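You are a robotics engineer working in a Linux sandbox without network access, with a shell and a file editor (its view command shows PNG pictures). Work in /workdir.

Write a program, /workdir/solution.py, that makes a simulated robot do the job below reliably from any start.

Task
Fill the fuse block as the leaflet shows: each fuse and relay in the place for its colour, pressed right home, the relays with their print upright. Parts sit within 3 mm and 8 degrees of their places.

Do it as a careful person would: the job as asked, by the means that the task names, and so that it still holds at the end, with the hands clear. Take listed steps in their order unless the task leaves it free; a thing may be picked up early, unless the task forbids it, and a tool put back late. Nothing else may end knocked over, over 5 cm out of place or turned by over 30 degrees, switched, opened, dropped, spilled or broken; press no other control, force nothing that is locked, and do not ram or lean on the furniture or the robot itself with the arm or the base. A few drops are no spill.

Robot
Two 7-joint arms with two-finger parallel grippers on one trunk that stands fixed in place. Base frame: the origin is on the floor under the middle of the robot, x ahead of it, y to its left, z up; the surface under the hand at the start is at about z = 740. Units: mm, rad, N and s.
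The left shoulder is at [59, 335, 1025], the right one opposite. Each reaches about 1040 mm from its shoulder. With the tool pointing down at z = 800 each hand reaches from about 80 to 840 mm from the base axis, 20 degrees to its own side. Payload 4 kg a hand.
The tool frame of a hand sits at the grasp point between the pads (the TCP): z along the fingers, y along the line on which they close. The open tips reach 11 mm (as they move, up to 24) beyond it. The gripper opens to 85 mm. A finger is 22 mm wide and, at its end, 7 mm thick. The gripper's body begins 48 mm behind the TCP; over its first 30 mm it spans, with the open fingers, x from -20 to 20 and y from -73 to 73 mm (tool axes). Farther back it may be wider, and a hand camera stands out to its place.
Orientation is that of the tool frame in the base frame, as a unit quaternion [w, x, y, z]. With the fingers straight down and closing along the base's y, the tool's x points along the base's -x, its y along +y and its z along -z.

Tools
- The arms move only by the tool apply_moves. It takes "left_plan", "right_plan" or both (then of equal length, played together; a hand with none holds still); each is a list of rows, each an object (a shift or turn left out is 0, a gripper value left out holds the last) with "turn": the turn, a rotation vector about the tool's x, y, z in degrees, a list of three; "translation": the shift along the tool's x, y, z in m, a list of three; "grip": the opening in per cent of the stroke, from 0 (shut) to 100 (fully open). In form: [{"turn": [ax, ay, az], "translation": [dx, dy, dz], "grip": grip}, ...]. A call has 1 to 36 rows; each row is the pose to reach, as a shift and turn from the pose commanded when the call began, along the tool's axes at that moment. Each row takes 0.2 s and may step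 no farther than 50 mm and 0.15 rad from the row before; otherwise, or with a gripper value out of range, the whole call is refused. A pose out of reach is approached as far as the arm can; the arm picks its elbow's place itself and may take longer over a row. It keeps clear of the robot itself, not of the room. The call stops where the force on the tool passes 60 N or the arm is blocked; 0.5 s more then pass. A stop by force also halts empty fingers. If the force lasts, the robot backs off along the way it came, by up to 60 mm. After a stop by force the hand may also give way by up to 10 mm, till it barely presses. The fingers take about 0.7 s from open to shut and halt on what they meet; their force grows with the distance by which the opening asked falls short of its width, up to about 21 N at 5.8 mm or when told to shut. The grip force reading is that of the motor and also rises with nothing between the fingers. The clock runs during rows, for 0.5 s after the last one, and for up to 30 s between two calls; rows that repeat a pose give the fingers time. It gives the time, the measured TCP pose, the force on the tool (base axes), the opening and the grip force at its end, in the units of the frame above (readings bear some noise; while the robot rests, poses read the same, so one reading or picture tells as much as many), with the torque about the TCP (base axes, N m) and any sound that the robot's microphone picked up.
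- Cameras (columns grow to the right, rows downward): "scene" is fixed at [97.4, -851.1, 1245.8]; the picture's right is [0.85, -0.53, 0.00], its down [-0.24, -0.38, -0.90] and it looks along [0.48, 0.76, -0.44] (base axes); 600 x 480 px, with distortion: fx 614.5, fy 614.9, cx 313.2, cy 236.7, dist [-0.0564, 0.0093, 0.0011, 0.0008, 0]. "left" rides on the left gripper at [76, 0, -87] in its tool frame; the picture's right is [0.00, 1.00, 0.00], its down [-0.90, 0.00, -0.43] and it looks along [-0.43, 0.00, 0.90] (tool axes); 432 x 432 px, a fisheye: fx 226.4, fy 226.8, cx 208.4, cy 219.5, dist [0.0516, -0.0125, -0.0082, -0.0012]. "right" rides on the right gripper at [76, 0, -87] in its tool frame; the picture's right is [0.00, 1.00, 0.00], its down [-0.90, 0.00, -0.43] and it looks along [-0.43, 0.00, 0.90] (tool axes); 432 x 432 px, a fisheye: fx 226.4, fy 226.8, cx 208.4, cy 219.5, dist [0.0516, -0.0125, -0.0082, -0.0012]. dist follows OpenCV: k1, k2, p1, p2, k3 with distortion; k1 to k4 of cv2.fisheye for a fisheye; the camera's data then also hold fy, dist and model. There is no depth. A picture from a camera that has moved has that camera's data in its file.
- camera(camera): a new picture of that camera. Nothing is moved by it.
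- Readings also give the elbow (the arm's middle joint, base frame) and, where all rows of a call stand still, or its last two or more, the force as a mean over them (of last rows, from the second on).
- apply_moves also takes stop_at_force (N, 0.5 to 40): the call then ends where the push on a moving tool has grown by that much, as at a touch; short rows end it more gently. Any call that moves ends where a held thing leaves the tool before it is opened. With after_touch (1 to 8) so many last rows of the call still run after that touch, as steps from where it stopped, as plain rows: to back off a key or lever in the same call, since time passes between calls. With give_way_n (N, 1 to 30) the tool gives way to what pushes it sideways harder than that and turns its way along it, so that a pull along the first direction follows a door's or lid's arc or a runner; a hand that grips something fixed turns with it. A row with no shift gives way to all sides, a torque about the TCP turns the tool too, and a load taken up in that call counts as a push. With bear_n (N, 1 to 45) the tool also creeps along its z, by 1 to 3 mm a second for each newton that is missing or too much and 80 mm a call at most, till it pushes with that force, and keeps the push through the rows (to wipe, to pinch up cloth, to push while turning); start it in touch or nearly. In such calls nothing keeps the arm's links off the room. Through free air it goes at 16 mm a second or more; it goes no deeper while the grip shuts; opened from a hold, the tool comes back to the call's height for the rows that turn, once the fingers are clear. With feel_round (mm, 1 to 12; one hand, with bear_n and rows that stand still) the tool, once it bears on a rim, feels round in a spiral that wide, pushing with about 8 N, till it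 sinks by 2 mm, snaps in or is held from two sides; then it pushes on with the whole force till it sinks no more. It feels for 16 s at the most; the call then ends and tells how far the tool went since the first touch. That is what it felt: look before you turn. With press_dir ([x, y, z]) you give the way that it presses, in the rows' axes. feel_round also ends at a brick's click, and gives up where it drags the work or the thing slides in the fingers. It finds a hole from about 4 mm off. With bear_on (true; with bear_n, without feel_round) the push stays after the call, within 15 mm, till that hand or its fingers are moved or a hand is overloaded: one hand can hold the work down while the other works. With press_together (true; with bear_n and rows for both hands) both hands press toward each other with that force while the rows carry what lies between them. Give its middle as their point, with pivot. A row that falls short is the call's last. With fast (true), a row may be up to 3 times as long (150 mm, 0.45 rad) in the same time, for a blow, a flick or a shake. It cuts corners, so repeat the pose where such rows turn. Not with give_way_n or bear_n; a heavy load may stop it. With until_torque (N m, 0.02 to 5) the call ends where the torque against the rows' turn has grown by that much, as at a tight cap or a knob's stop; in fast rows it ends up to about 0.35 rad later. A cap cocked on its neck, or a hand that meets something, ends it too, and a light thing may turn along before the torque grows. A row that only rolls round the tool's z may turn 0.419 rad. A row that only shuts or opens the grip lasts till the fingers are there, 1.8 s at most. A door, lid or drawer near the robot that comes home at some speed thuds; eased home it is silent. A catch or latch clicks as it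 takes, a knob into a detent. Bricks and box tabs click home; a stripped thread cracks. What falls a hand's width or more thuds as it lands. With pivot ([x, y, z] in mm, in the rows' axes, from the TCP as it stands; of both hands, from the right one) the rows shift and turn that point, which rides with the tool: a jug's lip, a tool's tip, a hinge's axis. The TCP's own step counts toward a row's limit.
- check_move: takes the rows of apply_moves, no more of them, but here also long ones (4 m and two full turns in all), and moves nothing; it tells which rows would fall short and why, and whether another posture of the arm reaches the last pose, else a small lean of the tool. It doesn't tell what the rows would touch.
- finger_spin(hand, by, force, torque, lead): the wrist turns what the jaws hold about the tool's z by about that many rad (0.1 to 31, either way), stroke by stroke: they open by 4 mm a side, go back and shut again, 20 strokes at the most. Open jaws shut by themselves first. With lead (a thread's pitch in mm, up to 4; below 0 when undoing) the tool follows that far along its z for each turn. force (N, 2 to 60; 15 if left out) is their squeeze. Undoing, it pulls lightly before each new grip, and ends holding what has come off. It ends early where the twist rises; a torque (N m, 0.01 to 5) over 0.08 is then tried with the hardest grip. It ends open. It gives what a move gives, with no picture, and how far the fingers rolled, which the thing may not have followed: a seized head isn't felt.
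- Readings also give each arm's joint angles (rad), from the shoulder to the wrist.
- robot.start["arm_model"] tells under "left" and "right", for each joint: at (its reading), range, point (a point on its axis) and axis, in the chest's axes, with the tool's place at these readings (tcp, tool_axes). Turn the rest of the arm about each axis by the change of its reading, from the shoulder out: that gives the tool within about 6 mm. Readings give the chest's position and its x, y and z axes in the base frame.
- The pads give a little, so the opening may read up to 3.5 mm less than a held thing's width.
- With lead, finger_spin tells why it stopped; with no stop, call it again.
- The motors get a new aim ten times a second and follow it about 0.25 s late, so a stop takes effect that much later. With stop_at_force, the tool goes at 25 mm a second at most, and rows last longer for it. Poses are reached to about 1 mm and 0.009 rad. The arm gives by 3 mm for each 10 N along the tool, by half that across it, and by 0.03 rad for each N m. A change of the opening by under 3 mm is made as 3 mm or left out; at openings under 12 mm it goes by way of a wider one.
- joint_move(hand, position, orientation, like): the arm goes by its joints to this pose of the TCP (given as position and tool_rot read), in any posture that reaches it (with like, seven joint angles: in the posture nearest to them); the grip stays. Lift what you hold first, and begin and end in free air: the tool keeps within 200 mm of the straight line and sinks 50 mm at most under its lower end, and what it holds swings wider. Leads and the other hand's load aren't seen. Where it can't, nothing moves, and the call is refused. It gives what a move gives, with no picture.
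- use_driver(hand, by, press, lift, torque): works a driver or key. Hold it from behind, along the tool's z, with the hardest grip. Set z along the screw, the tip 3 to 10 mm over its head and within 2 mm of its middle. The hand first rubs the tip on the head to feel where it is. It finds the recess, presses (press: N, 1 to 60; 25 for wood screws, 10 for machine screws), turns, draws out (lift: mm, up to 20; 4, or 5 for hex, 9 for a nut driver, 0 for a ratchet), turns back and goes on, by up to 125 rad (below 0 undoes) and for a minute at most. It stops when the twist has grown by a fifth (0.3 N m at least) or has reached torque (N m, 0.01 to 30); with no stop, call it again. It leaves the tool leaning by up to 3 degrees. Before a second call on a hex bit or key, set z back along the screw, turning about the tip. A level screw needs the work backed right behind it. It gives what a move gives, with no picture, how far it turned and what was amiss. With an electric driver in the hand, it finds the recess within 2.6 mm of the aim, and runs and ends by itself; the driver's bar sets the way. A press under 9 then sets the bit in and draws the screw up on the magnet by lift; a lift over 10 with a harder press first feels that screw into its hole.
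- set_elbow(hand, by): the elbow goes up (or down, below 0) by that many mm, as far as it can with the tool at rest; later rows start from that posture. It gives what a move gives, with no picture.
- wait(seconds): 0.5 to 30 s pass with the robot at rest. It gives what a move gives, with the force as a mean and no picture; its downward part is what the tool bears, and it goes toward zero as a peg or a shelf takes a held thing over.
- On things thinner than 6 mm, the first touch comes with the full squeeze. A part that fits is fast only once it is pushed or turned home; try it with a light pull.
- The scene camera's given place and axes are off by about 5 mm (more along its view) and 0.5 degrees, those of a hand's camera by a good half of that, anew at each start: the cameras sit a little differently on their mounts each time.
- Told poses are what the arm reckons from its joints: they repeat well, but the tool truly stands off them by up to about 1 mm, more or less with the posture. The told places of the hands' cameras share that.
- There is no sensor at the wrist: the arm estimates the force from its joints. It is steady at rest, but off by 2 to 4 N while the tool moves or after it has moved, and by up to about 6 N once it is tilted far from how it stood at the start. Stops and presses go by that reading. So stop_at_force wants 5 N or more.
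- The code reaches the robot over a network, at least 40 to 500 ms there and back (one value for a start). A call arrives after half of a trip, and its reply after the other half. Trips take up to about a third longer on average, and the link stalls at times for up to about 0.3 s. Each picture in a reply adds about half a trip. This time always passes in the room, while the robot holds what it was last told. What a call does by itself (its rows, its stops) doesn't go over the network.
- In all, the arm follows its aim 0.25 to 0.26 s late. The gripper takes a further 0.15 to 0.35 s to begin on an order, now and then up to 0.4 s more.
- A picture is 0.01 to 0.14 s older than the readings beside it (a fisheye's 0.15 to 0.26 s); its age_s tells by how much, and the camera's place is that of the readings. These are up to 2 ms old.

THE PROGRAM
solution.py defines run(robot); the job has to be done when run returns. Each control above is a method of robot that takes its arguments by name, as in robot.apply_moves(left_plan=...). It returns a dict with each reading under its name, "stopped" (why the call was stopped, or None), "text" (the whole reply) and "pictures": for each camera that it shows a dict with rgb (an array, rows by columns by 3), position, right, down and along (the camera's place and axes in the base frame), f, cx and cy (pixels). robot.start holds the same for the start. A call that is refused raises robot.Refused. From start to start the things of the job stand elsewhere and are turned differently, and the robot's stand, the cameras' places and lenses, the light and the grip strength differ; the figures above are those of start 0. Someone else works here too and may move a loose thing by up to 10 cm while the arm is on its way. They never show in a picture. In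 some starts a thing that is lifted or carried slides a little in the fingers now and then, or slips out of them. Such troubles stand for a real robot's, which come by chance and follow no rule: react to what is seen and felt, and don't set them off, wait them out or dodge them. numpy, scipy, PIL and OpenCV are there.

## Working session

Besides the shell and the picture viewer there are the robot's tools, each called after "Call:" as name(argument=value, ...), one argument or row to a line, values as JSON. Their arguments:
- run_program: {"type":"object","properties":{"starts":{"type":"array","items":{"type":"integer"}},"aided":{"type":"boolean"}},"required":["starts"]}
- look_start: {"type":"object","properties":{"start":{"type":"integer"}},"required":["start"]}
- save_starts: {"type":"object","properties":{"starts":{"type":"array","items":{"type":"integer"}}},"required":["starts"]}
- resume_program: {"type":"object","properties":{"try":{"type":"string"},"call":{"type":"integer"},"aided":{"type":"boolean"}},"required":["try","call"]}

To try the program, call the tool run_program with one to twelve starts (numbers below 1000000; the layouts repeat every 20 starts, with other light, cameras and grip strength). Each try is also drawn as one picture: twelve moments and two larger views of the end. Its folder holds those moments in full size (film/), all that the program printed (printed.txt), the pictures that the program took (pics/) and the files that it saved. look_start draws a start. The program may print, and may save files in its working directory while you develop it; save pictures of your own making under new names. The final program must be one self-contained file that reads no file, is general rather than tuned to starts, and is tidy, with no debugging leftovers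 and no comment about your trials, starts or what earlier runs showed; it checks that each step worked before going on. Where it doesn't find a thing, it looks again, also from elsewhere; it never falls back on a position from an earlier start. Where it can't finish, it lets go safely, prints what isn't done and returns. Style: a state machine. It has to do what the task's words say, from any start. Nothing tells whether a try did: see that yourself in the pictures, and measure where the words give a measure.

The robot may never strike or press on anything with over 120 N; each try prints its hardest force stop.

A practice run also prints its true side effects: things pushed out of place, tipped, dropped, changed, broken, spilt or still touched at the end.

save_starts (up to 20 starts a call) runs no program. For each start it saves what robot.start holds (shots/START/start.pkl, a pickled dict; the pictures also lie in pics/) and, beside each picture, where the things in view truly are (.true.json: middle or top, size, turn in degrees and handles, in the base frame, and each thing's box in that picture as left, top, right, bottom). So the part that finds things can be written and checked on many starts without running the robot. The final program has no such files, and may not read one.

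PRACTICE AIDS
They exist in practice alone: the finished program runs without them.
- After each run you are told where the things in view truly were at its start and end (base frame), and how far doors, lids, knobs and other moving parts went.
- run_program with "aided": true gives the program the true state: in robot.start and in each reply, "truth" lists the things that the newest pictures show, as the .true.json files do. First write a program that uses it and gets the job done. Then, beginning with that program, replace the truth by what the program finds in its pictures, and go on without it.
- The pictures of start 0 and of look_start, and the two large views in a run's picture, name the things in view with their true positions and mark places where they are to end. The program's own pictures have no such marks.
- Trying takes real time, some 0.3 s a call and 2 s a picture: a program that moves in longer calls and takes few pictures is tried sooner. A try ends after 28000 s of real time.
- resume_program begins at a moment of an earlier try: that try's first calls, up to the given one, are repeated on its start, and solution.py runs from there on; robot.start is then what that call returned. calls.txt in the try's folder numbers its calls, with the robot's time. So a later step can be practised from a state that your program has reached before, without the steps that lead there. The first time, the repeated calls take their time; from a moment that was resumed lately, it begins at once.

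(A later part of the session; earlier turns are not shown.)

View /workdir/v/m_scene0.png

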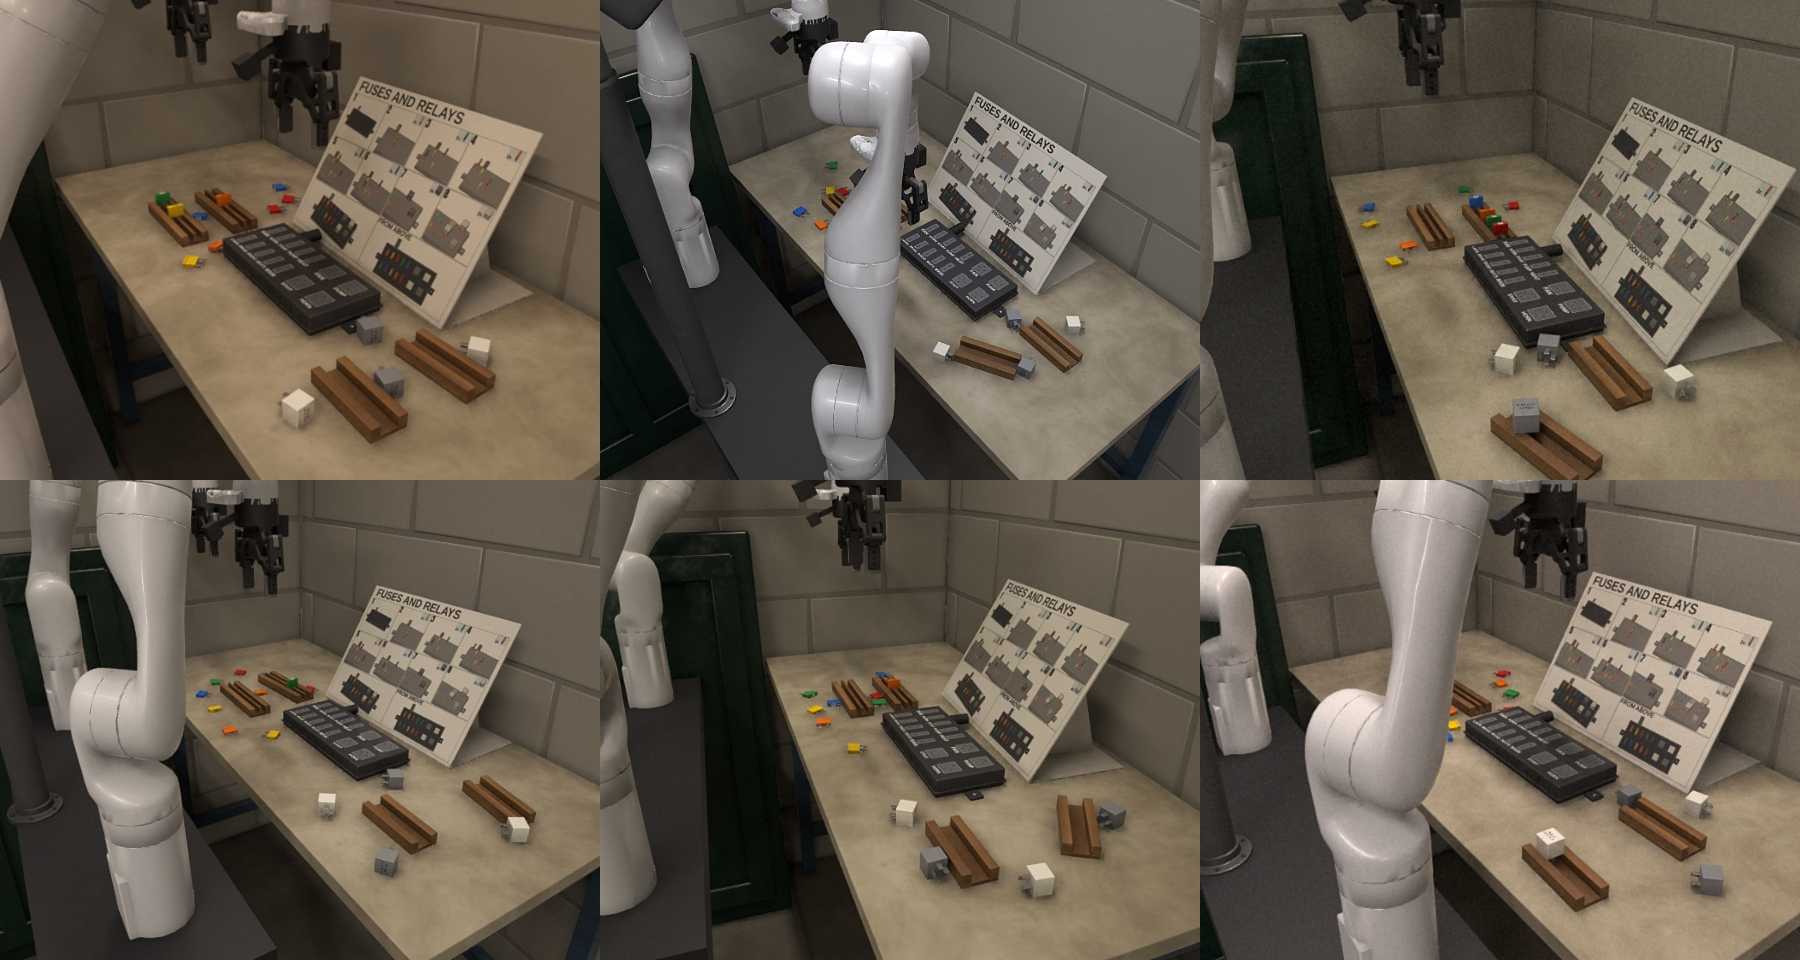

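View /workdir/v/m_right0.png

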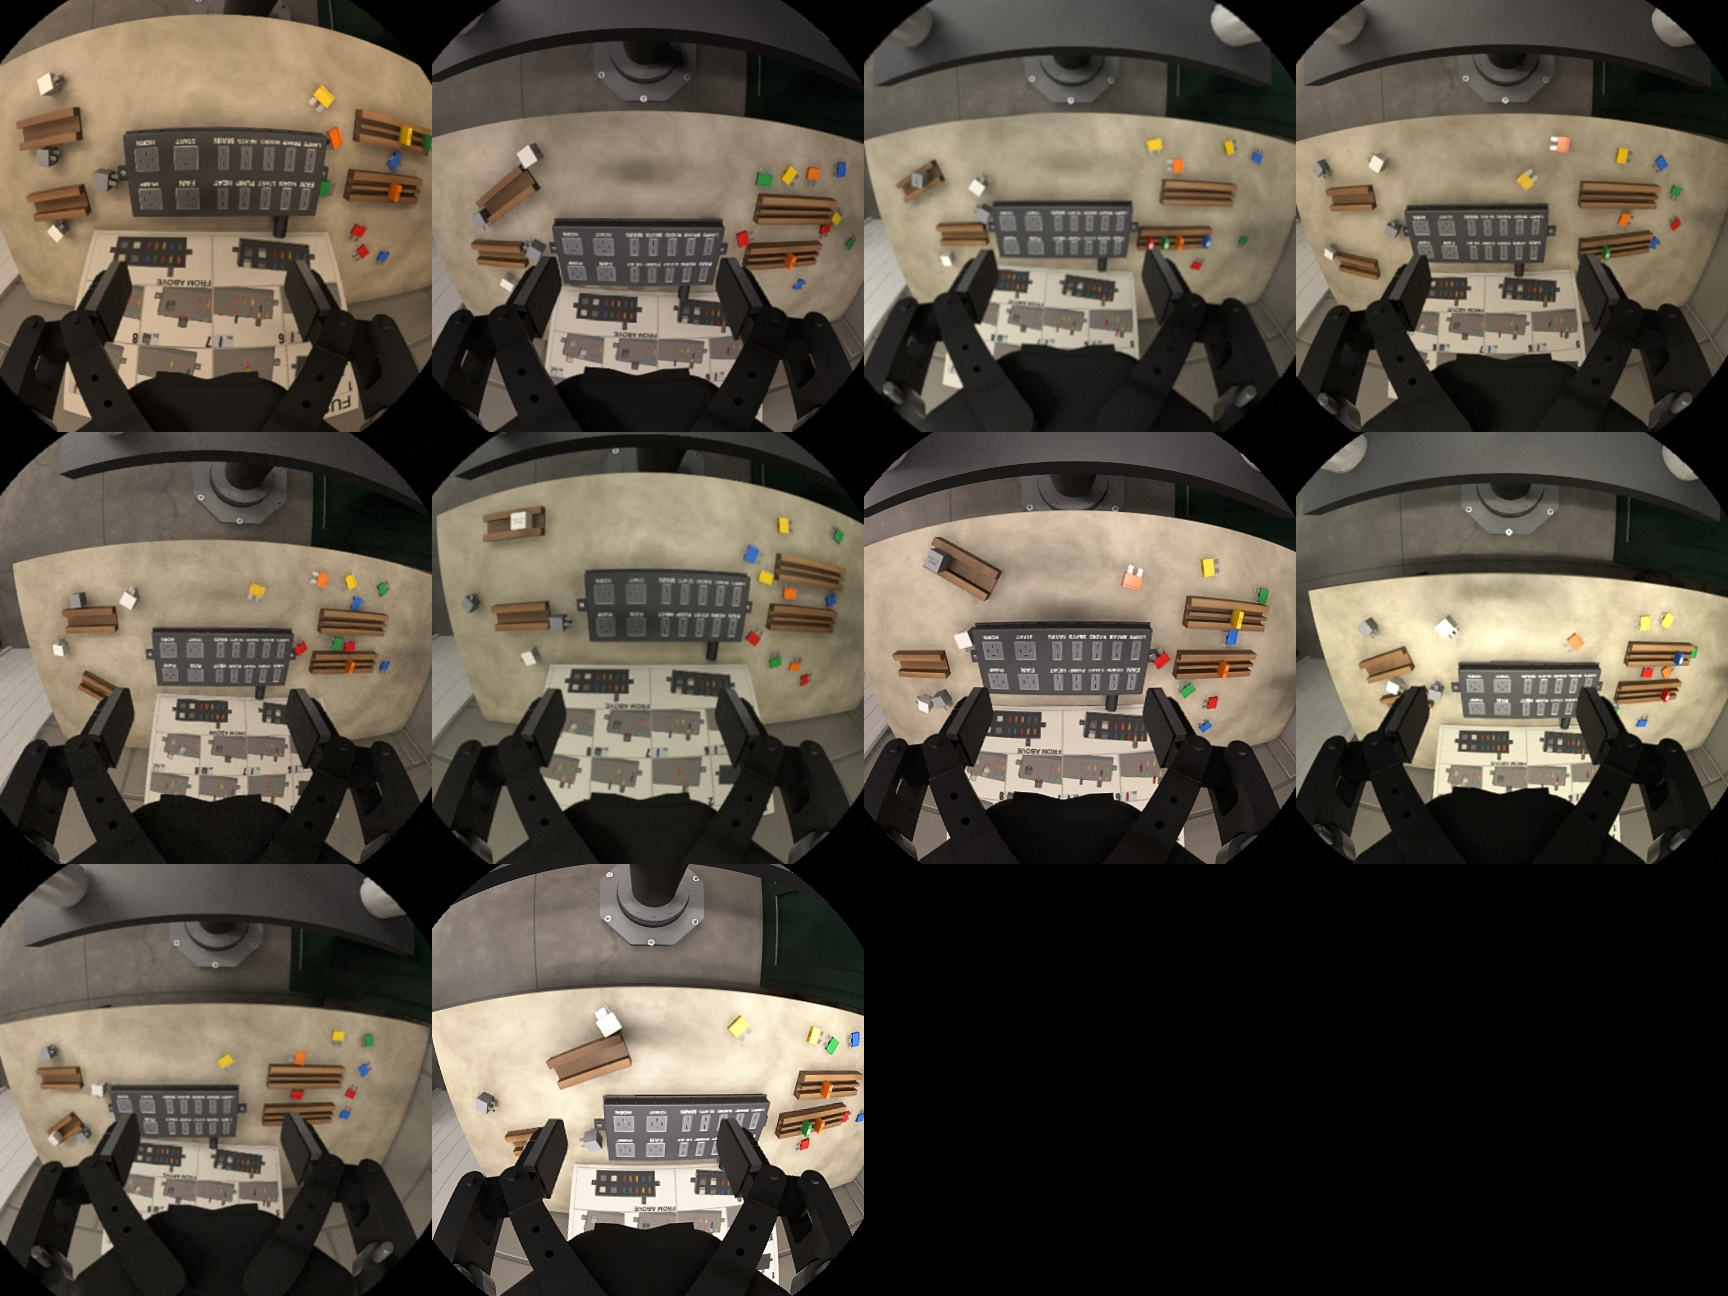

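```bash
cd /workdir; cat > truth.py <<'E'
import json
def things(s):
    out={}
    for c in ('scene','right','left'):
        for t in json.load(open(f'/workdir/shots/{s}/pics/000_{c}.true.json'))['things']:
            out[(t['name'],tuple(t['centre']))]=t
    return list(out.values())
if __name__=='__main__':
    import pickle
    for s in range(20):
        d=pickle.load(open(f'/workdir/shots/{s}/start.pkl','rb'))
        print('start',s,'L',d['left_position'],'R',d['right_position'],'chest',d['chest position'])
        print('   '+'; '.join(f"{t['name'].replace(' fuse','F').replace(' relay','R')} {int(t['centre'][0])},{int(t['centre'][1])},{int(t['centre'][2])} y{int(t['yaw'])} t{t['tilt']}" for t in sorted(things(s),key=lambda t:t['name'].split()[::-1])))
E
python3 truth.py
```

```text
start 0 L [503.7, 203.3, 1051.4] R [522.6, -147.0, 993.8] chest [0.2, 0.0, 1024.7]
   blueF 704,238,744 y-7 t87; blueF 494,196,744 y58 t87; greenF 440,252,765 y90 t0; greenF 550,46,747 y12 t87; orangeF 540,180,765 y90 t0; orangeF 468,44,749 y117 t104; redF 636,140,744 y-15 t87; redF 685,166,744 y-41 t87; yellowF 440,180,765 y90 t0; yellowF 410,21,744 y-35 t87; fuse leaflet 724,-142,873 y-91 t0; greyR 485,-404,754 y78 t90; greyR 532,-303,754 y77 t90; whiteR 368,-383,754 y104 t90; whiteR 618,-419,754 y-148 t90; fuse stand 540,180,750 y-90 t0
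start 1 L [442.1, 373.6, 1091.8] R [375.8, -16.9, 1005.1] chest [0.1, -0.2, 1024.8]
   blueF 637,371,744 y68 t87; blueF 354,372,744 y-79 t87; greenF 522,500,744 y142 t87; greenF 382,194,744 y176 t87; orangeF 540,280,765 y90 t0; orangeF 375,300,744 y0 t87; redF 501,180,744 y111 t87; redF 489,380,744 y13 t87; yellowF 454,406,744 y150 t87; yellowF 380,248,744 y61 t87; greyR 462,-316,754 y20 t90; greyR 522,-217,754 y-39 t90; whiteR 352,-193,754 y-63 t90; whiteR 614,-304,754 y-38 t90; fuse stand 440,280,750 y-90 t0; relay stand 416,-251,750 y-61 t0
start 2 L [489.8, 390.9, 1082.3] R [376.4, 0.5, 1085.0] chest [-0.2, -0.0, 1024.6]
   blueF 550,313,765 y90 t0; blueF 340,435,744 y163 t87; greenF 575,461,744 y-12 t87; greenF 550,205,765 y90 t0; orangeF 550,241,765 y90 t0; orangeF 384,210,744 y-86 t87; redF 550,169,765 y90 t0; redF 634,329,744 y163 t87; yellowF 331,346,744 y114 t87; yellowF 351,162,744 y15 t87; greyR 397,-317,768 y-18 t0; greyR 483,-191,754 y-136 t90; whiteR 421,-185,754 y139 t90; whiteR 608,-316,754 y-86 t90; fuse stand 440,280,750 y-90 t0; fuse stand 550,241,750 y-90 t0
start 3 L [450.6, 435.6, 1078.8] R [375.8, -13.0, 1072.9] chest [-0.2, 0.0, 1024.8]
   blueF 566,364,744 y56 t87; blueF 370,318,744 y-45 t87; greenF 432,384,744 y-12 t87; greenF 566,210,765 y95 t0; orangeF 499,259,744 y79 t87; orangeF 344,89,744 y-93 t87; redF 617,203,744 y-59 t87; redF 508,410,744 y-136 t87; yellowF 359,226,744 y86 t87; yellowF 412,32,744 y131 t87; greyR 368,-419,754 y34 t90; greyR 510,-254,754 y66 t90; whiteR 364,-263,754 y-126 t90; whiteR 580,-468,754 y146 t90; fuse stand 440,230,750 y-90 t0; fuse stand 563,246,750 y-85 t0
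start 4 L [531.8, 319.1, 1026.5] R [435.0, -149.3, 1095.2] chest [-0.0, 0.0, 1024.9]
   blueF 611,326,744 y5 t87; blueF 448,183,744 y82 t87; greenF 403,252,744 y124 t87; greenF 543,140,744 y-102 t87; orangeF 590,180,765 y90 t0; orangeF 404,74,744 y-101 t87; redF 551,50,747 y140 t87; redF 543,183,744 y-171 t87; yellowF 404,145,744 y-58 t87; yellowF 440,-58,744 y-16 t87; greyR 444,-429,754 y-88 t90; greyR 729,-413,754 y-167 t90; whiteR 445,-302,754 y146 t90; whiteR 550,-497,754 y173 t90; fuse stand 490,180,750 y-90 t0; fuse stand 590,180,750 y-90 t0
start 5 L [448.4, 307.8, 1068.2] R [454.9, -68.2, 1060.1] chest [-0.1, 0.0, 1024.8]
   blueF 436,353,744 y-154 t87; blueF 376,138,744 y72 t87; greenF 293,347,744 y-115 t87; greenF 590,231,744 y-159 t87; orangeF 602,296,744 y174 t87; orangeF 434,230,744 y-178 t87; redF 535,166,744 y146 t87; redF 646,348,744 y106 t87; yellowF 308,203,744 y96 t87; yellowF 408,170,744 y-15 t87; greyR 450,-421,754 y135 t90; greyR 505,-218,754 y87 t90; whiteR 315,-267,768 y87 t0; whiteR 577,-302,754 y-73 t90; fuse stand 490,280,750 y-90 t0; fuse stand 390,280,750 y-90 t0
start 6 L [488.3, 453.3, 1061.5] R [376.2, -5.2, 1006.2] chest [-0.3, -0.0, 1024.9]
   blueF 659,310,744 y-136 t87; blueF 436,296,744 y-86 t87; greenF 347,356,744 y-93 t87; greenF 548,226,744 y-135 t87; orangeF 490,280,765 y90 t0; orangeF 340,91,744 y166 t87; redF 477,153,748 y90 t96; redF 592,300,744 y-84 t87; yellowF 390,280,765 y90 t0; yellowF 311,227,744 y104 t87; fuse leaflet 680,-20,873 y-89 t0; greyR 300,-204,768 y57 t0; greyR 575,-274,754 y21 t90; whiteR 440,-183,754 y13 t90; whiteR 584,-329,754 y-111 t90; relay stand 317,-177,750 y-123 t0
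start 7 L [517.4, 546.4, 1015.5] R [375.0, -22.0, 1055.1] chest [0.0, -0.1, 1024.9]
   blueF 695,353,744 y176 t87; blueF 490,366,765 y90 t0; greenF 489,435,746 y95 t94; greenF 641,245,744 y169 t87; orangeF 537,373,744 y128 t87; orangeF 471,113,744 y-44 t87; redF 535,309,744 y178 t87; redF 590,366,765 y90 t0; yellowF 410,319,744 y-114 t87; yellowF 422,259,744 y-82 t87; greyR 436,-297,754 y34 t90; greyR 576,-168,754 y-17 t90; whiteR 437,-127,754 y38 t90; whiteR 569,-262,754 y62 t90; fuse stand 490,330,750 y-90 t0; fuse stand 590,330,750 y-90 t0
start 8 L [503.0, 367.8, 1047.2] R [373.4, -42.3, 1095.4] chest [-0.0, 0.0, 1024.8]
   blueF 596,323,744 y165 t87; blueF 471,346,744 y126 t87; greenF 400,330,744 y-72 t87; greenF 590,144,765 y90 t0; orangeF 681,242,744 y-116 t87; orangeF 447,150,744 y-95 t87; redF 545,165,744 y-9 t87; redF 533,321,744 y160 t87; yellowF 400,244,744 y1 t87; yellowF 462,-3,744 y31 t87; greyR 422,-411,754 y100 t90; greyR 654,-374,754 y-57 t90; whiteR 520,-295,754 y-11 t90; whiteR 660,-467,768 y121 t0; fuse stand 490,180,750 y-90 t0; fuse stand 590,180,750 y-90 t0
start 9 L [503.7, 458.1, 1052.9] R [456.7, -52.4, 989.2] chest [-0.1, -0.0, 1024.6]
   blueF 633,520,744 y-177 t87; blueF 444,376,744 y-74 t87; greenF 458,305,744 y-117 t87; greenF 629,284,765 y96 t0; orangeF 625,320,765 y96 t0; orangeF 541,301,765 y92 t0; redF 701,327,744 y-74 t87; redF 631,449,744 y90 t87; yellowF 447,262,744 y81 t87; yellowF 448,104,744 y49 t87; greyR 579,-347,754 y65 t90; greyR 653,-145,757 y15 t90; whiteR 436,-99,754 y-150 t90; whiteR 670,-264,768 y-33 t0; fuse stand 540,337,750 y-88 t0; relay stand 500,-133,750 y-71 t0
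start 10 L [477.2, 259.8, 1089.9] R [529.8, -119.3, 1020.6] chest [0.0, 0.1, 1024.8]
   blueF 747,243,744 y-178 t87; blueF 432,293,765 y101 t0; greenF 518,324,744 y83 t87; greenF 692,176,744 y153 t87; orangeF 534,165,744 y75 t87; orangeF 438,104,744 y91 t87; redF 662,120,744 y43 t87; redF 590,266,765 y90 t0; yellowF 439,257,765 y101 t0; yellowF 437,13,744 y-40 t87; fuse leaflet 784,-70,873 y-90 t0; greyR 428,-445,754 y-39 t90; greyR 580,-319,754 y-167 t90; whiteR 449,-245,768 y81 t0; whiteR 644,-397,754 y-169 t90; relay stand 444,-277,750 y-99 t0
start 11 L [480.0, 403.4, 1069.4] R [374.6, -28.0, 1026.5] chest [0.0, 0.1, 1024.8]
   blueF 709,241,744 y148 t87; blueF 431,419,744 y65 t87; greenF 551,468,744 y56 t87; greenF 540,244,765 y90 t0; orangeF 540,280,765 y90 t0; orangeF 380,168,744 y-43 t87; redF 498,254,744 y-72 t87; redF 618,427,744 y100 t87; yellowF 365,314,744 y51 t87; yellowF 361,101,744 y-28 t87; greyR 341,-301,754 y83 t90; greyR 590,-212,754 y-105 t90; whiteR 475,-191,754 y88 t90; whiteR 575,-378,754 y-152 t90; fuse stand 440,280,750 y-90 t0; fuse stand 540,280,750 y-90 t0
start 12 L [527.0, 317.7, 1019.0] R [437.8, -140.7, 1059.8] chest [0.1, -0.2, 1024.8]
   blueF 723,305,744 y123 t87; blueF 540,230,744 y-29 t87; greenF 438,222,744 y-28 t87; greenF 708,105,744 y4 t87; orangeF 728,208,744 y-70 t87; orangeF 489,102,765 y-98 t0; redF 656,22,744 y101 t87; redF 651,167,744 y110 t87; yellowF 399,139,744 y56 t87; yellowF 445,-18,744 y-140 t87; greyR 399,-440,754 y-77 t90; greyR 638,-343,768 y89 t0; whiteR 480,-243,754 y-54 t90; whiteR 554,-537,754 y-78 t90; fuse stand 490,180,750 y-90 t0; fuse stand 590,180,750 y-90 t0
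start 13 L [365.2, 532.5, 1031.2] R [373.3, 45.2, 999.6] chest [-0.1, 0.1, 1024.9]
   blueF 739,424,744 y-58 t87; blueF 392,398,744 y-113 t87; greenF 443,460,744 y-40 t87; greenF 649,366,744 y114 t87; orangeF 590,380,765 y90 t0; orangeF 431,379,744 y-149 t87; redF 548,293,744 y-82 t87; redF 526,506,744 y9 t87; yellowF 419,330,744 y-45 t87; yellowF 457,239,744 y-161 t87; greyR 420,-272,754 y-171 t90; greyR 534,-91,754 y19 t90; whiteR 443,-152,754 y-96 t90; whiteR 545,-194,754 y90 t90; fuse stand 490,380,750 y-90 t0; relay stand 485,-196,750 y-90 t0
start 14 L [447.2, 509.2, 1076.6] R [376.5, 4.1, 1013.0] chest [-0.1, 0.2, 1024.9]
   blueF 540,454,744 y-104 t87; blueF 286,423,744 y-114 t87; greenF 390,452,765 y90 t0; greenF 490,261,747 y87 t90; orangeF 490,380,765 y90 t0; orangeF 335,193,744 y-138 t87; redF 307,118,744 y-68 t87; redF 537,355,744 y-101 t87; yellowF 322,359,744 y73 t87; yellowF 300,307,744 y56 t87; greyR 343,-232,754 y-124 t90; greyR 533,-105,758 y66 t105; whiteR 306,-159,754 y10 t90; whiteR 459,-306,754 y-50 t90; relay stand 399,-177,750 y-94 t0; relay stand 504,-176,750 y-105 t0
start 15 L [460.3, 425.3, 1095.0] R [375.0, -27.9, 1001.0] chest [-0.1, -0.0, 1025.0]
   blueF 632,341,744 y17 t87; blueF 312,387,744 y-102 t87; greenF 434,390,744 y-115 t87; greenF 551,255,744 y-81 t87; orangeF 446,302,744 y2 t87; orangeF 385,209,744 y-74 t87; redF 453,214,744 y177 t87; redF 623,282,744 y-92 t87; yellowF 282,309,744 y-103 t87; yellowF 320,144,744 y10 t87; fuse leaflet 667,2,873 y-94 t0; greyR 442,-361,754 y-95 t90; greyR 585,-272,754 y-31 t90; whiteR 410,-183,754 y21 t90; whiteR 488,-378,754 y-128 t90; relay stand 344,-231,750 y-117 t0
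start 16 L [427.1, 336.6, 1095.9] R [455.8, -61.8, 998.1] chest [0.1, 0.1, 1024.7]
   blueF 595,372,744 y179 t87; blueF 426,321,744 y-5 t87; greenF 481,391,744 y13 t87; greenF 609,193,765 y88 t0; orangeF 610,229,765 y88 t0; orangeF 484,154,765 y67 t0; redF 455,81,744 y141 t87; redF 546,278,744 y12 t87; yellowF 372,260,744 y172 t87; yellowF 400,111,744 y-8 t87; fuse leaflet 772,-83,873 y-93 t0; greyR 501,-479,754 y44 t90; greyR 648,-340,754 y-160 t90; whiteR 435,-338,754 y-133 t90; whiteR 571,-385,768 y82 t0; fuse stand 483,224,750 y-89 t0
start 17 L [426.9, 336.5, 1071.2] R [448.7, -101.4, 1059.9] chest [0.1, -0.1, 1024.9]
   blueF 547,338,744 y-15 t87; blueF 488,308,744 y9 t87; greenF 471,405,744 y-29 t87; greenF 597,223,765 y85 t0; orangeF 600,259,765 y85 t0; orangeF 429,95,744 y108 t87; redF 545,103,747 y45 t80; redF 604,294,765 y85 t0; yellowF 339,236,744 y-156 t87; yellowF 357,112,744 y177 t87; fuse leaflet 724,-68,873 y-88 t0; greyR 412,-474,754 y121 t90; greyR 551,-317,754 y-139 t90; whiteR 476,-367,754 y-32 t90; whiteR 589,-392,754 y81 t90; fuse stand 440,230,750 y-90 t0
start 18 L [534.3, 327.9, 1013.0] R [437.4, -143.5, 1060.2] chest [-0.1, -0.2, 1024.7]
   blueF 491,218,744 y-78 t87; blueF 358,295,744 y-161 t87; greenF 349,240,744 y158 t87; greenF 539,181,765 y-83 t0; orangeF 499,177,744 y-79 t87; orangeF 353,99,744 y83 t87; redF 381,-74,744 y-177 t87; redF 626,235,744 y101 t87; yellowF 384,177,744 y41 t87; yellowF 370,-2,744 y-72 t87; greyR 383,-470,754 y-88 t90; greyR 557,-322,754 y103 t90; whiteR 344,-318,754 y144 t90; whiteR 456,-498,754 y106 t90; fuse stand 540,180,750 y-90 t0; fuse stand 440,180,750 y-90 t0
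start 19 L [421.3, 464.3, 1078.1] R [373.5, 45.3, 1053.9] chest [0.1, 0.4, 1024.9]
   blueF 540,452,765 y90 t0; blueF 374,370,744 y58 t87; greenF 421,498,744 y66 t87; greenF 619,250,744 y-105 t87; orangeF 691,346,744 y127 t87; orangeF 423,232,744 y154 t87; redF 522,267,744 y-22 t87; redF 540,416,765 y90 t0; yellowF 490,342,744 y69 t87; yellowF 328,179,744 y11 t87; greyR 356,-196,754 y-99 t90; greyR 559,-158,768 y55 t0; whiteR 366,-96,754 y91 t90; whiteR 523,-211,768 y55 t0; fuse stand 440,380,750 y-90 t0; fuse stand 540,380,750 y-90 t0
```

Call:
look_start(
  start=5,
)

```text
time: 0.0
left_position: [448.4, 307.8, 1068.2]
left_tool_rot: [0.0, -0.003, 1.0, -0.002]
left_contact_force: [0.0, 0.0, 0.0]
left_ft_torque: [0.0, 0.0, 0.0]
left_opening: 85.2
left_finger_force: 0.1
left_joint angles: [-0.813, 0.483, -1.342, 1.543, 0.469, 1.489, 2.595]
left_elbow: [183.1, 474.9, 1400.1]
right_position: [454.9, -68.2, 1060.1]
right_tool_rot: [0.001, 0.0, 1.0, 0.0]
right_contact_force: [0.0, 0.0, 0.0]
right_ft_torque: [0.0, 0.0, 0.0]
right_opening: 85.2
right_finger_force: 0.1
right_joint angles: [0.398, 0.414, -0.293, 1.307, 0.119, 1.436, 2.459]
right_elbow: [217.1, -270.0, 1410.9]
chest position: [-0.1, 0.0, 1024.8]
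chest axes: [[1.0, 0.0004, 0.0], [-0.0004, 1.0, 0.0], [0.0, 0.0, 1.0]]
pictures: runs/002_start5/pics/000_scene.png, runs/002_start5/pics/000_right.png, runs/002_start5/pics/000_left.png
```

View /workdir/v/m_right10.png

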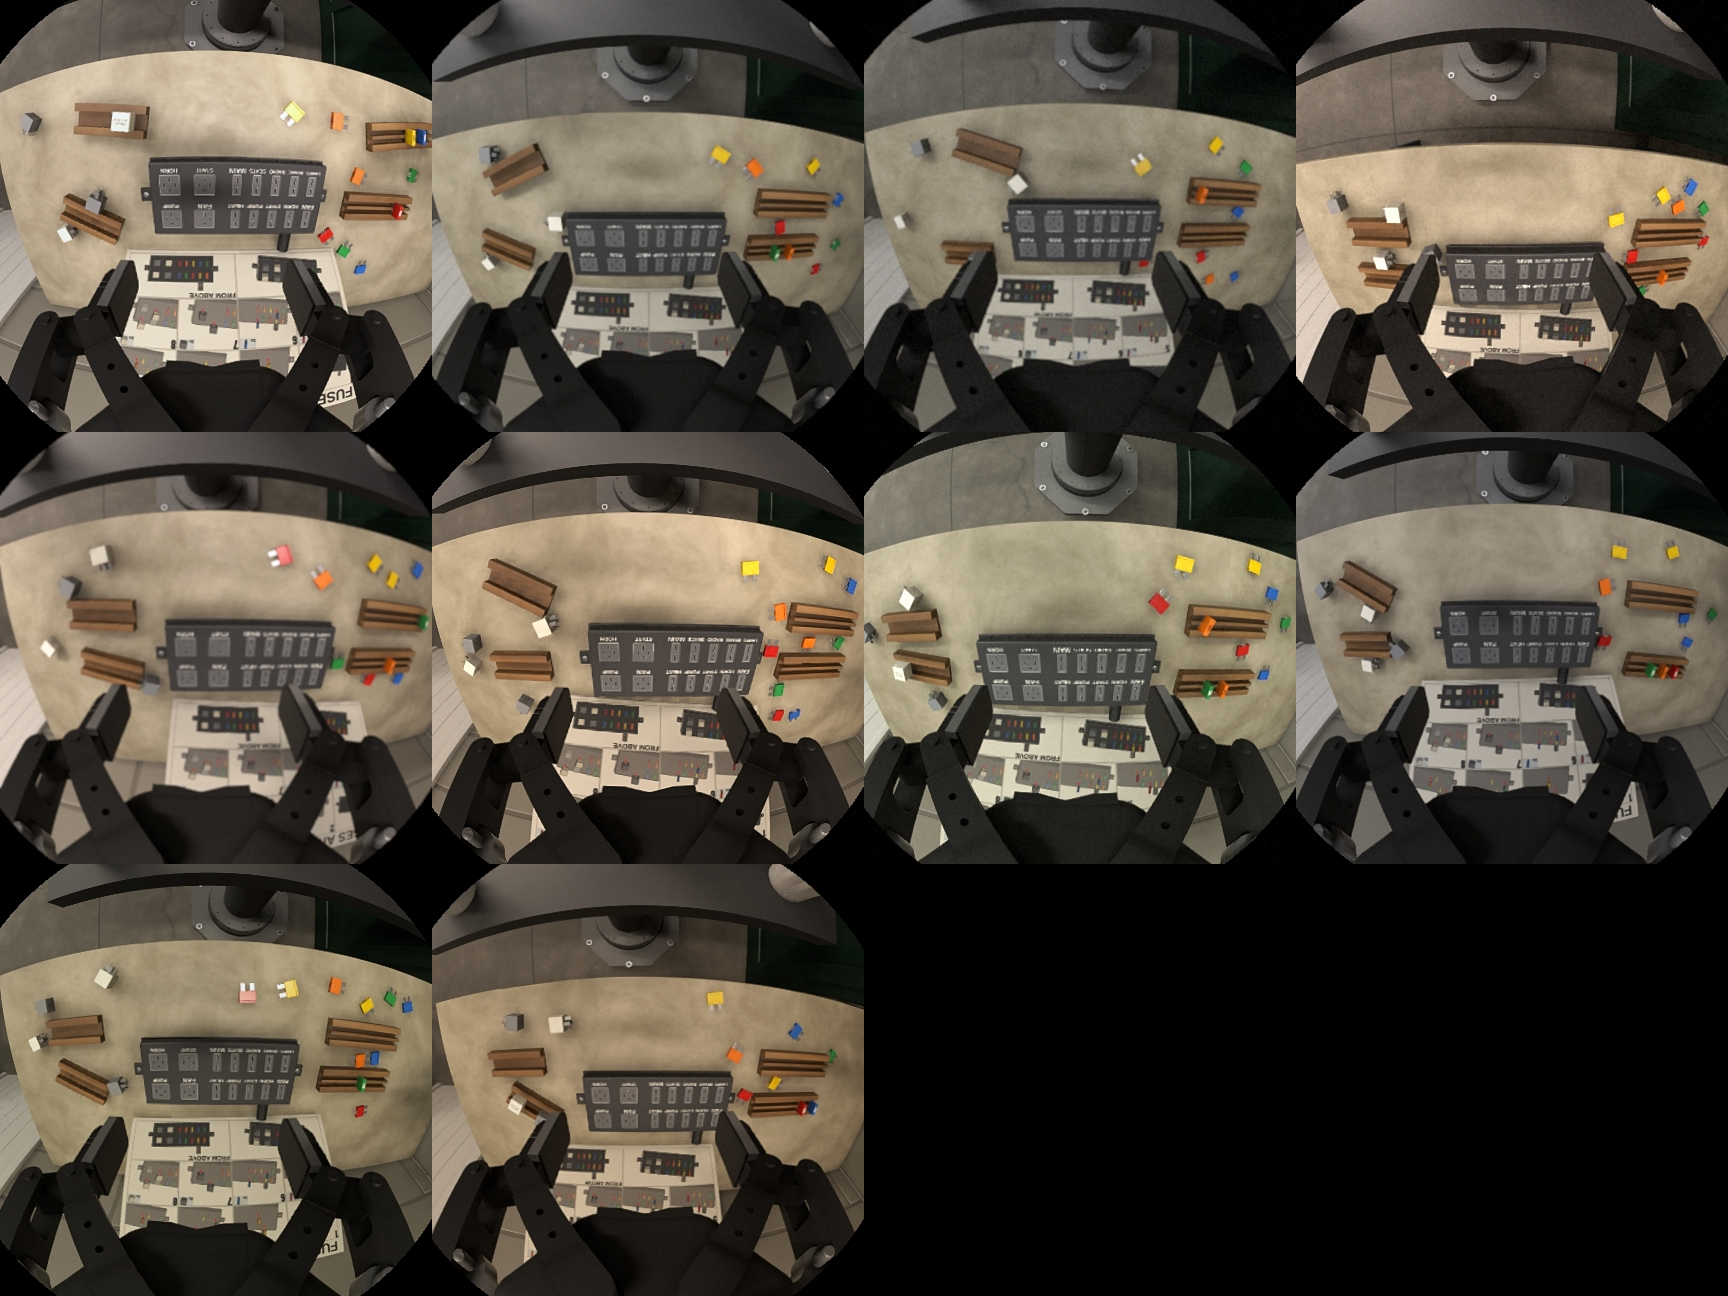

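View /workdir/v/m_left0.png

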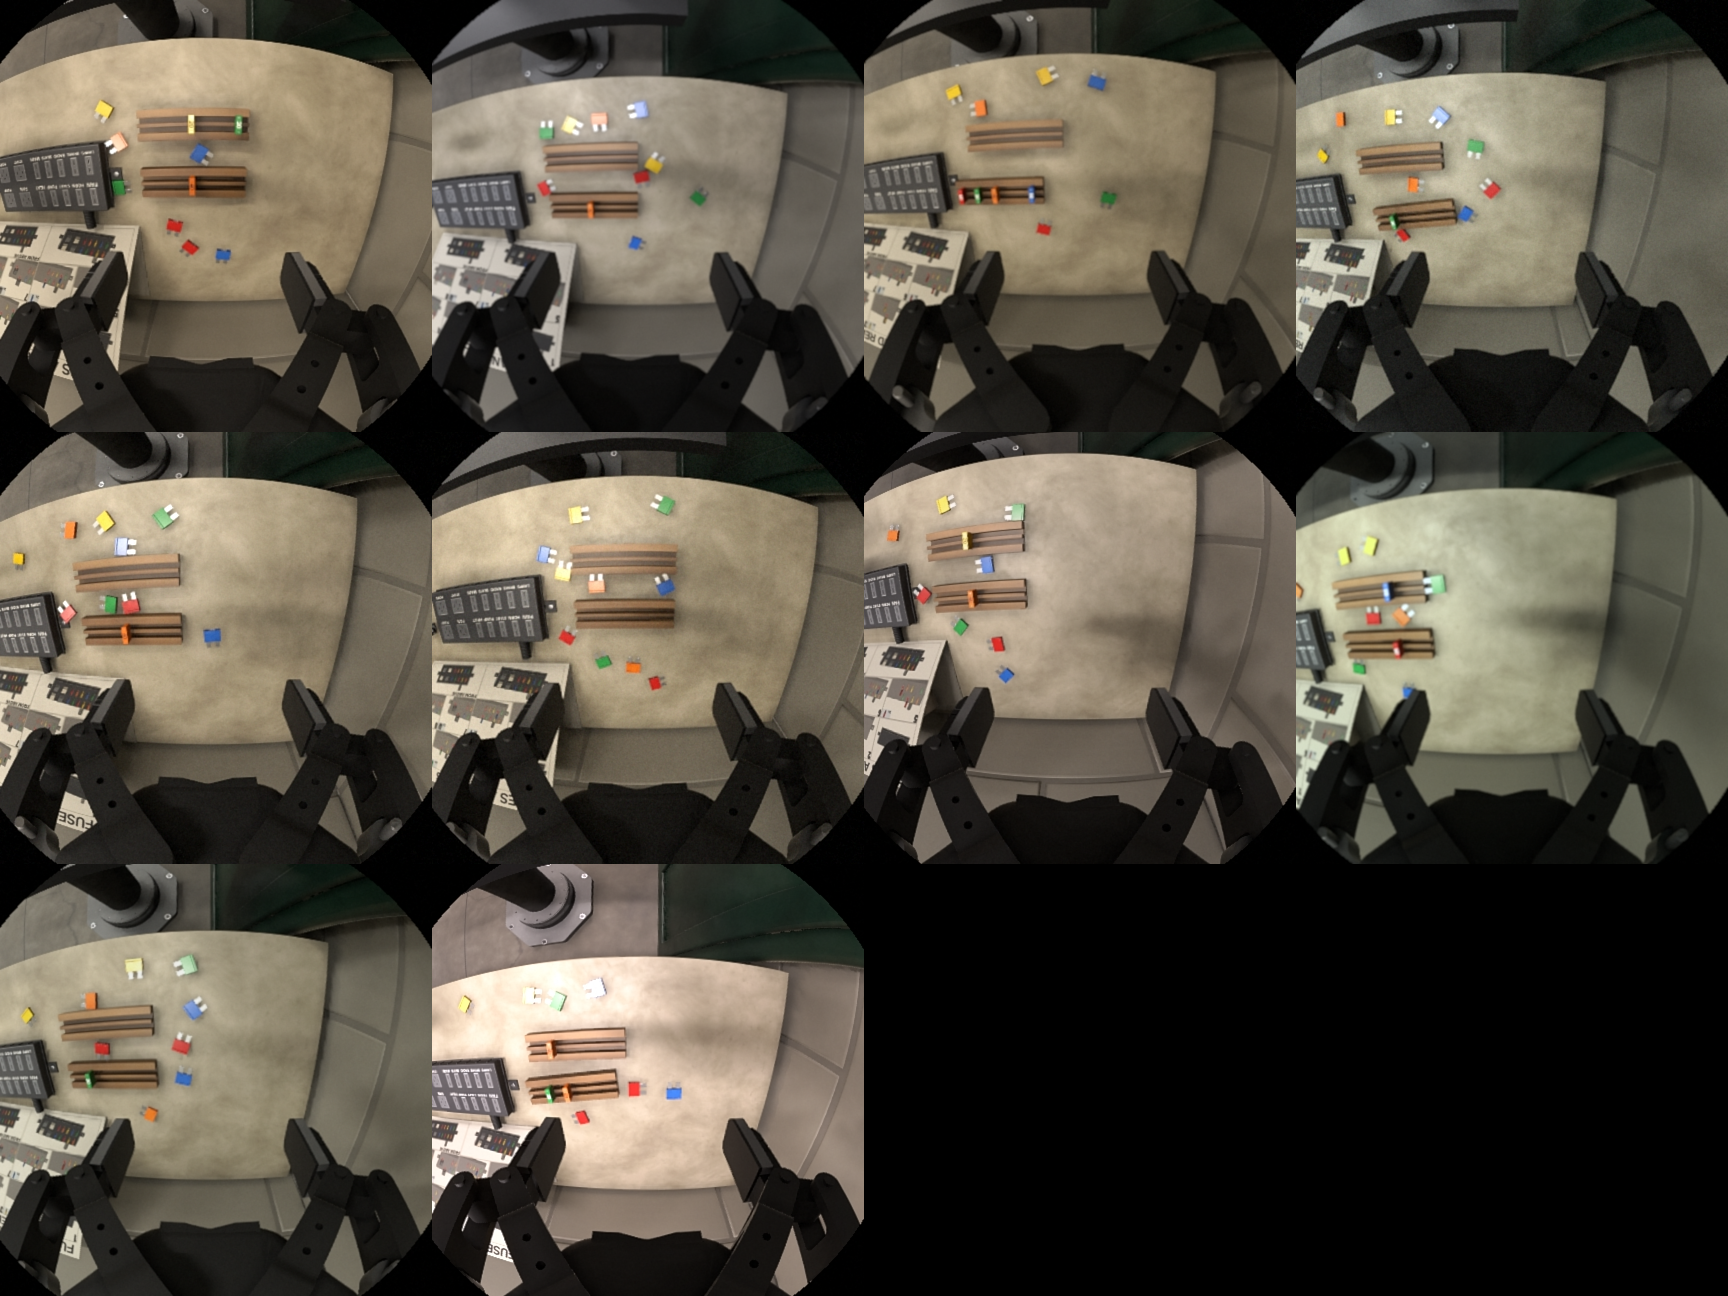

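```bash
cd /workdir; ls -R runs; cat > solution.py <<'E'
def run(robot):
    print([a for a in dir(robot) if not a.startswith('_')])
    print(robot.start.keys())
    print(robot.start.get('truth'))
E
```

```text
runs:
002_start5

runs/002_start5:
pics

runs/002_start5/pics:
000_left.json
000_left.png
000_right.json
000_right.png
000_scene.json
000_scene.png
```

View /workdir/runs/002_start5/pics/000_scene.png

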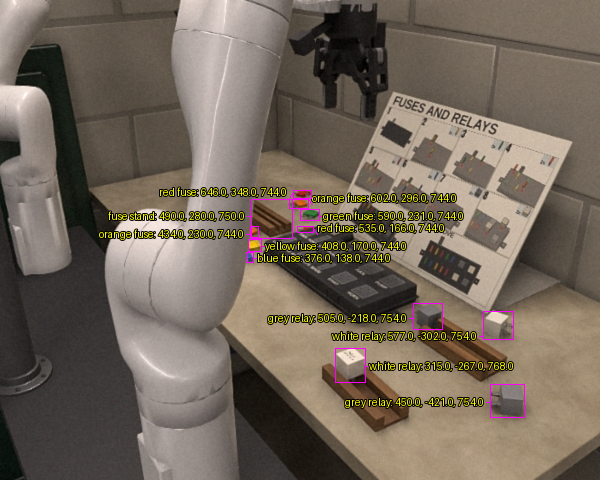

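Call:
run_program(
  starts=[0],
  aided=true,
)

```text
start 0: the program ran to its end; ended at 0 s after 0 calls; force stops 0; side effects: none; picture: runs/003_start0/film.png
truly, at the start (base frame, mm): orange fuse middle [540.0, 180.0, 765.0], turned 90.0 degrees; yellow fuse middle [440.0, 180.0, 765.0], turned 90.0 degrees; red fuse middle [636.0, 140.0, 744.0], turned -15.0 degrees; green fuse middle [440.0, 252.0, 765.0], turned 90.0 degrees; blue fuse middle [704.0, 238.0, 744.0], turned -7.0 degrees; green fuse middle [550.0, 46.0, 747.0], turned 12.0 degrees; blue fuse middle [494.0, 196.0, 744.0], turned 58.0 degrees; yellow fuse middle [410.0, 21.0, 744.0], turned -35.0 degrees; orange fuse middle [468.0, 44.0, 749.0], turned 117.0 degrees; red fuse middle [685.0, 166.0, 744.0], turned -41.0 degrees; grey relay middle [485.0, -404.0, 754.0], turned 78.0 degrees; white relay middle [368.0, -383.0, 754.0], turned 104.0 degrees; white relay middle [618.0, -419.0, 754.0], turned -148.0 degrees; grey relay middle [532.0, -303.0, 754.0], turned 77.0 degrees; fuse leaflet middle [724.0, -142.0, 873.0], turned -91.0 degrees; fuse stand middle [540.0, 180.0, 750.0], turned -90.0 degrees
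truly, at the end (base frame, mm): orange fuse middle [540.0, 180.0, 765.0], turned 90.0 degrees; yellow fuse middle [440.0, 180.0, 765.0], turned 90.0 degrees; red fuse middle [636.0, 140.0, 744.0], turned -15.0 degrees; green fuse middle [440.0, 252.0, 765.0], turned 90.0 degrees; blue fuse middle [704.0, 238.0, 744.0], turned -7.0 degrees; green fuse middle [550.0, 46.0, 747.0], turned 12.0 degrees; blue fuse middle [494.0, 196.0, 744.0], turned 58.0 degrees; yellow fuse middle [410.0, 21.0, 744.0], turned -35.0 degrees; orange fuse middle [468.0, 44.0, 749.0], turned 117.0 degrees; red fuse middle [685.0, 166.0, 744.0], turned -41.0 degrees; grey relay middle [485.0, -404.0, 754.0], turned 78.0 degrees; white relay middle [368.0, -383.0, 754.0], turned 104.0 degrees; white relay middle [618.0, -419.0, 754.0], turned -148.0 degrees; grey relay middle [532.0, -303.0, 754.0], turned 77.0 degrees; fuse leaflet middle [724.0, -142.0, 873.0], turned -91.0 degrees; fuse stand middle [540.0, 180.0, 750.0], turned -90.0 degrees
left_joint angles', 'left_elbow', 'right_position', 'right_tool_rot', 'right_contact_force', 'right_ft_torque', 'right_opening', 'right_finger_force', 'right_joint angles', 'right_elbow', 'chest position', 'chest axes', 'truth', 'pictures', 'arm_model'])
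[{'name': 'orange fuse', 'centre': [540.0, 180.0, 765.0], 'size': [9.0, 29.0, 34.0], 'yaw': 90.0, 'tilt': 0, 'foot_top_z': [748.0, 783.0]}, {'name': 'yellow fuse', 'centre': [440.0, 180.0, 765.0], 'size': [9.0, 29.0, 34.0], 'yaw': 90.0, 'tilt': 0, 'foot_top_z': [748.0, 783.0]}, {'name': 'red fuse', 'centre': [636.0, 140.0, 744.0], 'size': [9.0, 29.0, 34.0], 'yaw': -15.0, 'tilt': 87, 'foot_top_z': [738.0, 749.0]}, {'name': 'green fuse', 'centre': [440.0, 252.0, 765.0], 'size': [9.0, 29.0, 34.0], 'yaw': 90.0, 'tilt': 0, 'foot_top_z': [748.0, 783.0]}, {'name': 'blue fuse', 'centre': [704.0, 238.0, 744.0], 'size': [9.0, 29.0, 34.0], 'yaw': -7.0, 'tilt': 87, 'foot_top_z': [738.0, 749.0]}, {'name': 'green fuse', 'centre': [550.0, 46.0, 747.0], 'size': [9.0, 29.0, 34.0], 'yaw': 12.0, 'tilt': 87, 'foot_top_z': [738.0, 755.0]}, {'name': 'blue fuse', 'centre': [494.0, 196.0, 744.0], 'size': [9.0, 29.0, 34.0], 'yaw': 58.0, 'tilt': 87, 'foot_top_z': [738.0, 749.0]}, {'name': 'yellow fuse', 'centre': [410.0, 21.0, 744.0], 'size': [9.0, 29.0, 34.0], 'yaw': -35.0, 'tilt': 87, 'foot_top_z': [738.0, 749.0]}, {'name': 'orange fuse', 'centre': [468.0, 44.0, 749.0], 'size': [9.0, 29.0, 34.0], 'yaw': 117.0, 'tilt': 104, 'foot_top_z': [740.0, 757.0]}, {'name': 'red fuse', 'centre': [685.0, 166.0, 744.0], 'size': [9.0, 29.0, 34.0], 'yaw': -41.0, 'tilt': 87, 'foot_top_z': [738.0, 749.0]}, {'name': 'grey relay', 'centre': [485.0, -404.0, 754.0], 'size': [28.0, 28.0, 37.0], 'yaw': 78.0, 'tilt': 90, 'foot_top_z': [740.0, 768.0]}, {'name': 'white relay', 'centre': [368.0, -383.0, 754.0], 'size': [28.0, 28.0, 37.0], 'yaw': 104.0, 'tilt': 90, 'foot_top_z': [740.0, 768.0]}, {'name': 'white relay', 'centre': [618.0, -419.0, 754.0], 'size': [28.0, 28.0, 37.0], 'yaw': -148.0, 'tilt': 90, 'foot_top_z': [740.0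, 768.0]}, {'name': 'grey relay', 'centre': [532.0, -303.0, 754.0], 'size': [28.0, 28.0, 37.0], 'yaw': 77.0, 'tilt': 90, 'foot_top_z': [740.0, 768.0]}, {'name': 'fuse leaflet', 'centre': [724.0, -142.0, 873.0], 'size': [420.0, 193.0, 265.0], 'yaw': -91.0, 'tilt': 0, 'foot_top_z': [740.0, 1005.0]}, {'name': 'fuse stand', 'centre': [540.0, 180.0, 750.0], 'size': [184.0, 52.0, 21.0], 'yaw': -90.0, 'tilt': 0, 'foot_top_z': [740.0, 761.0]}]
```

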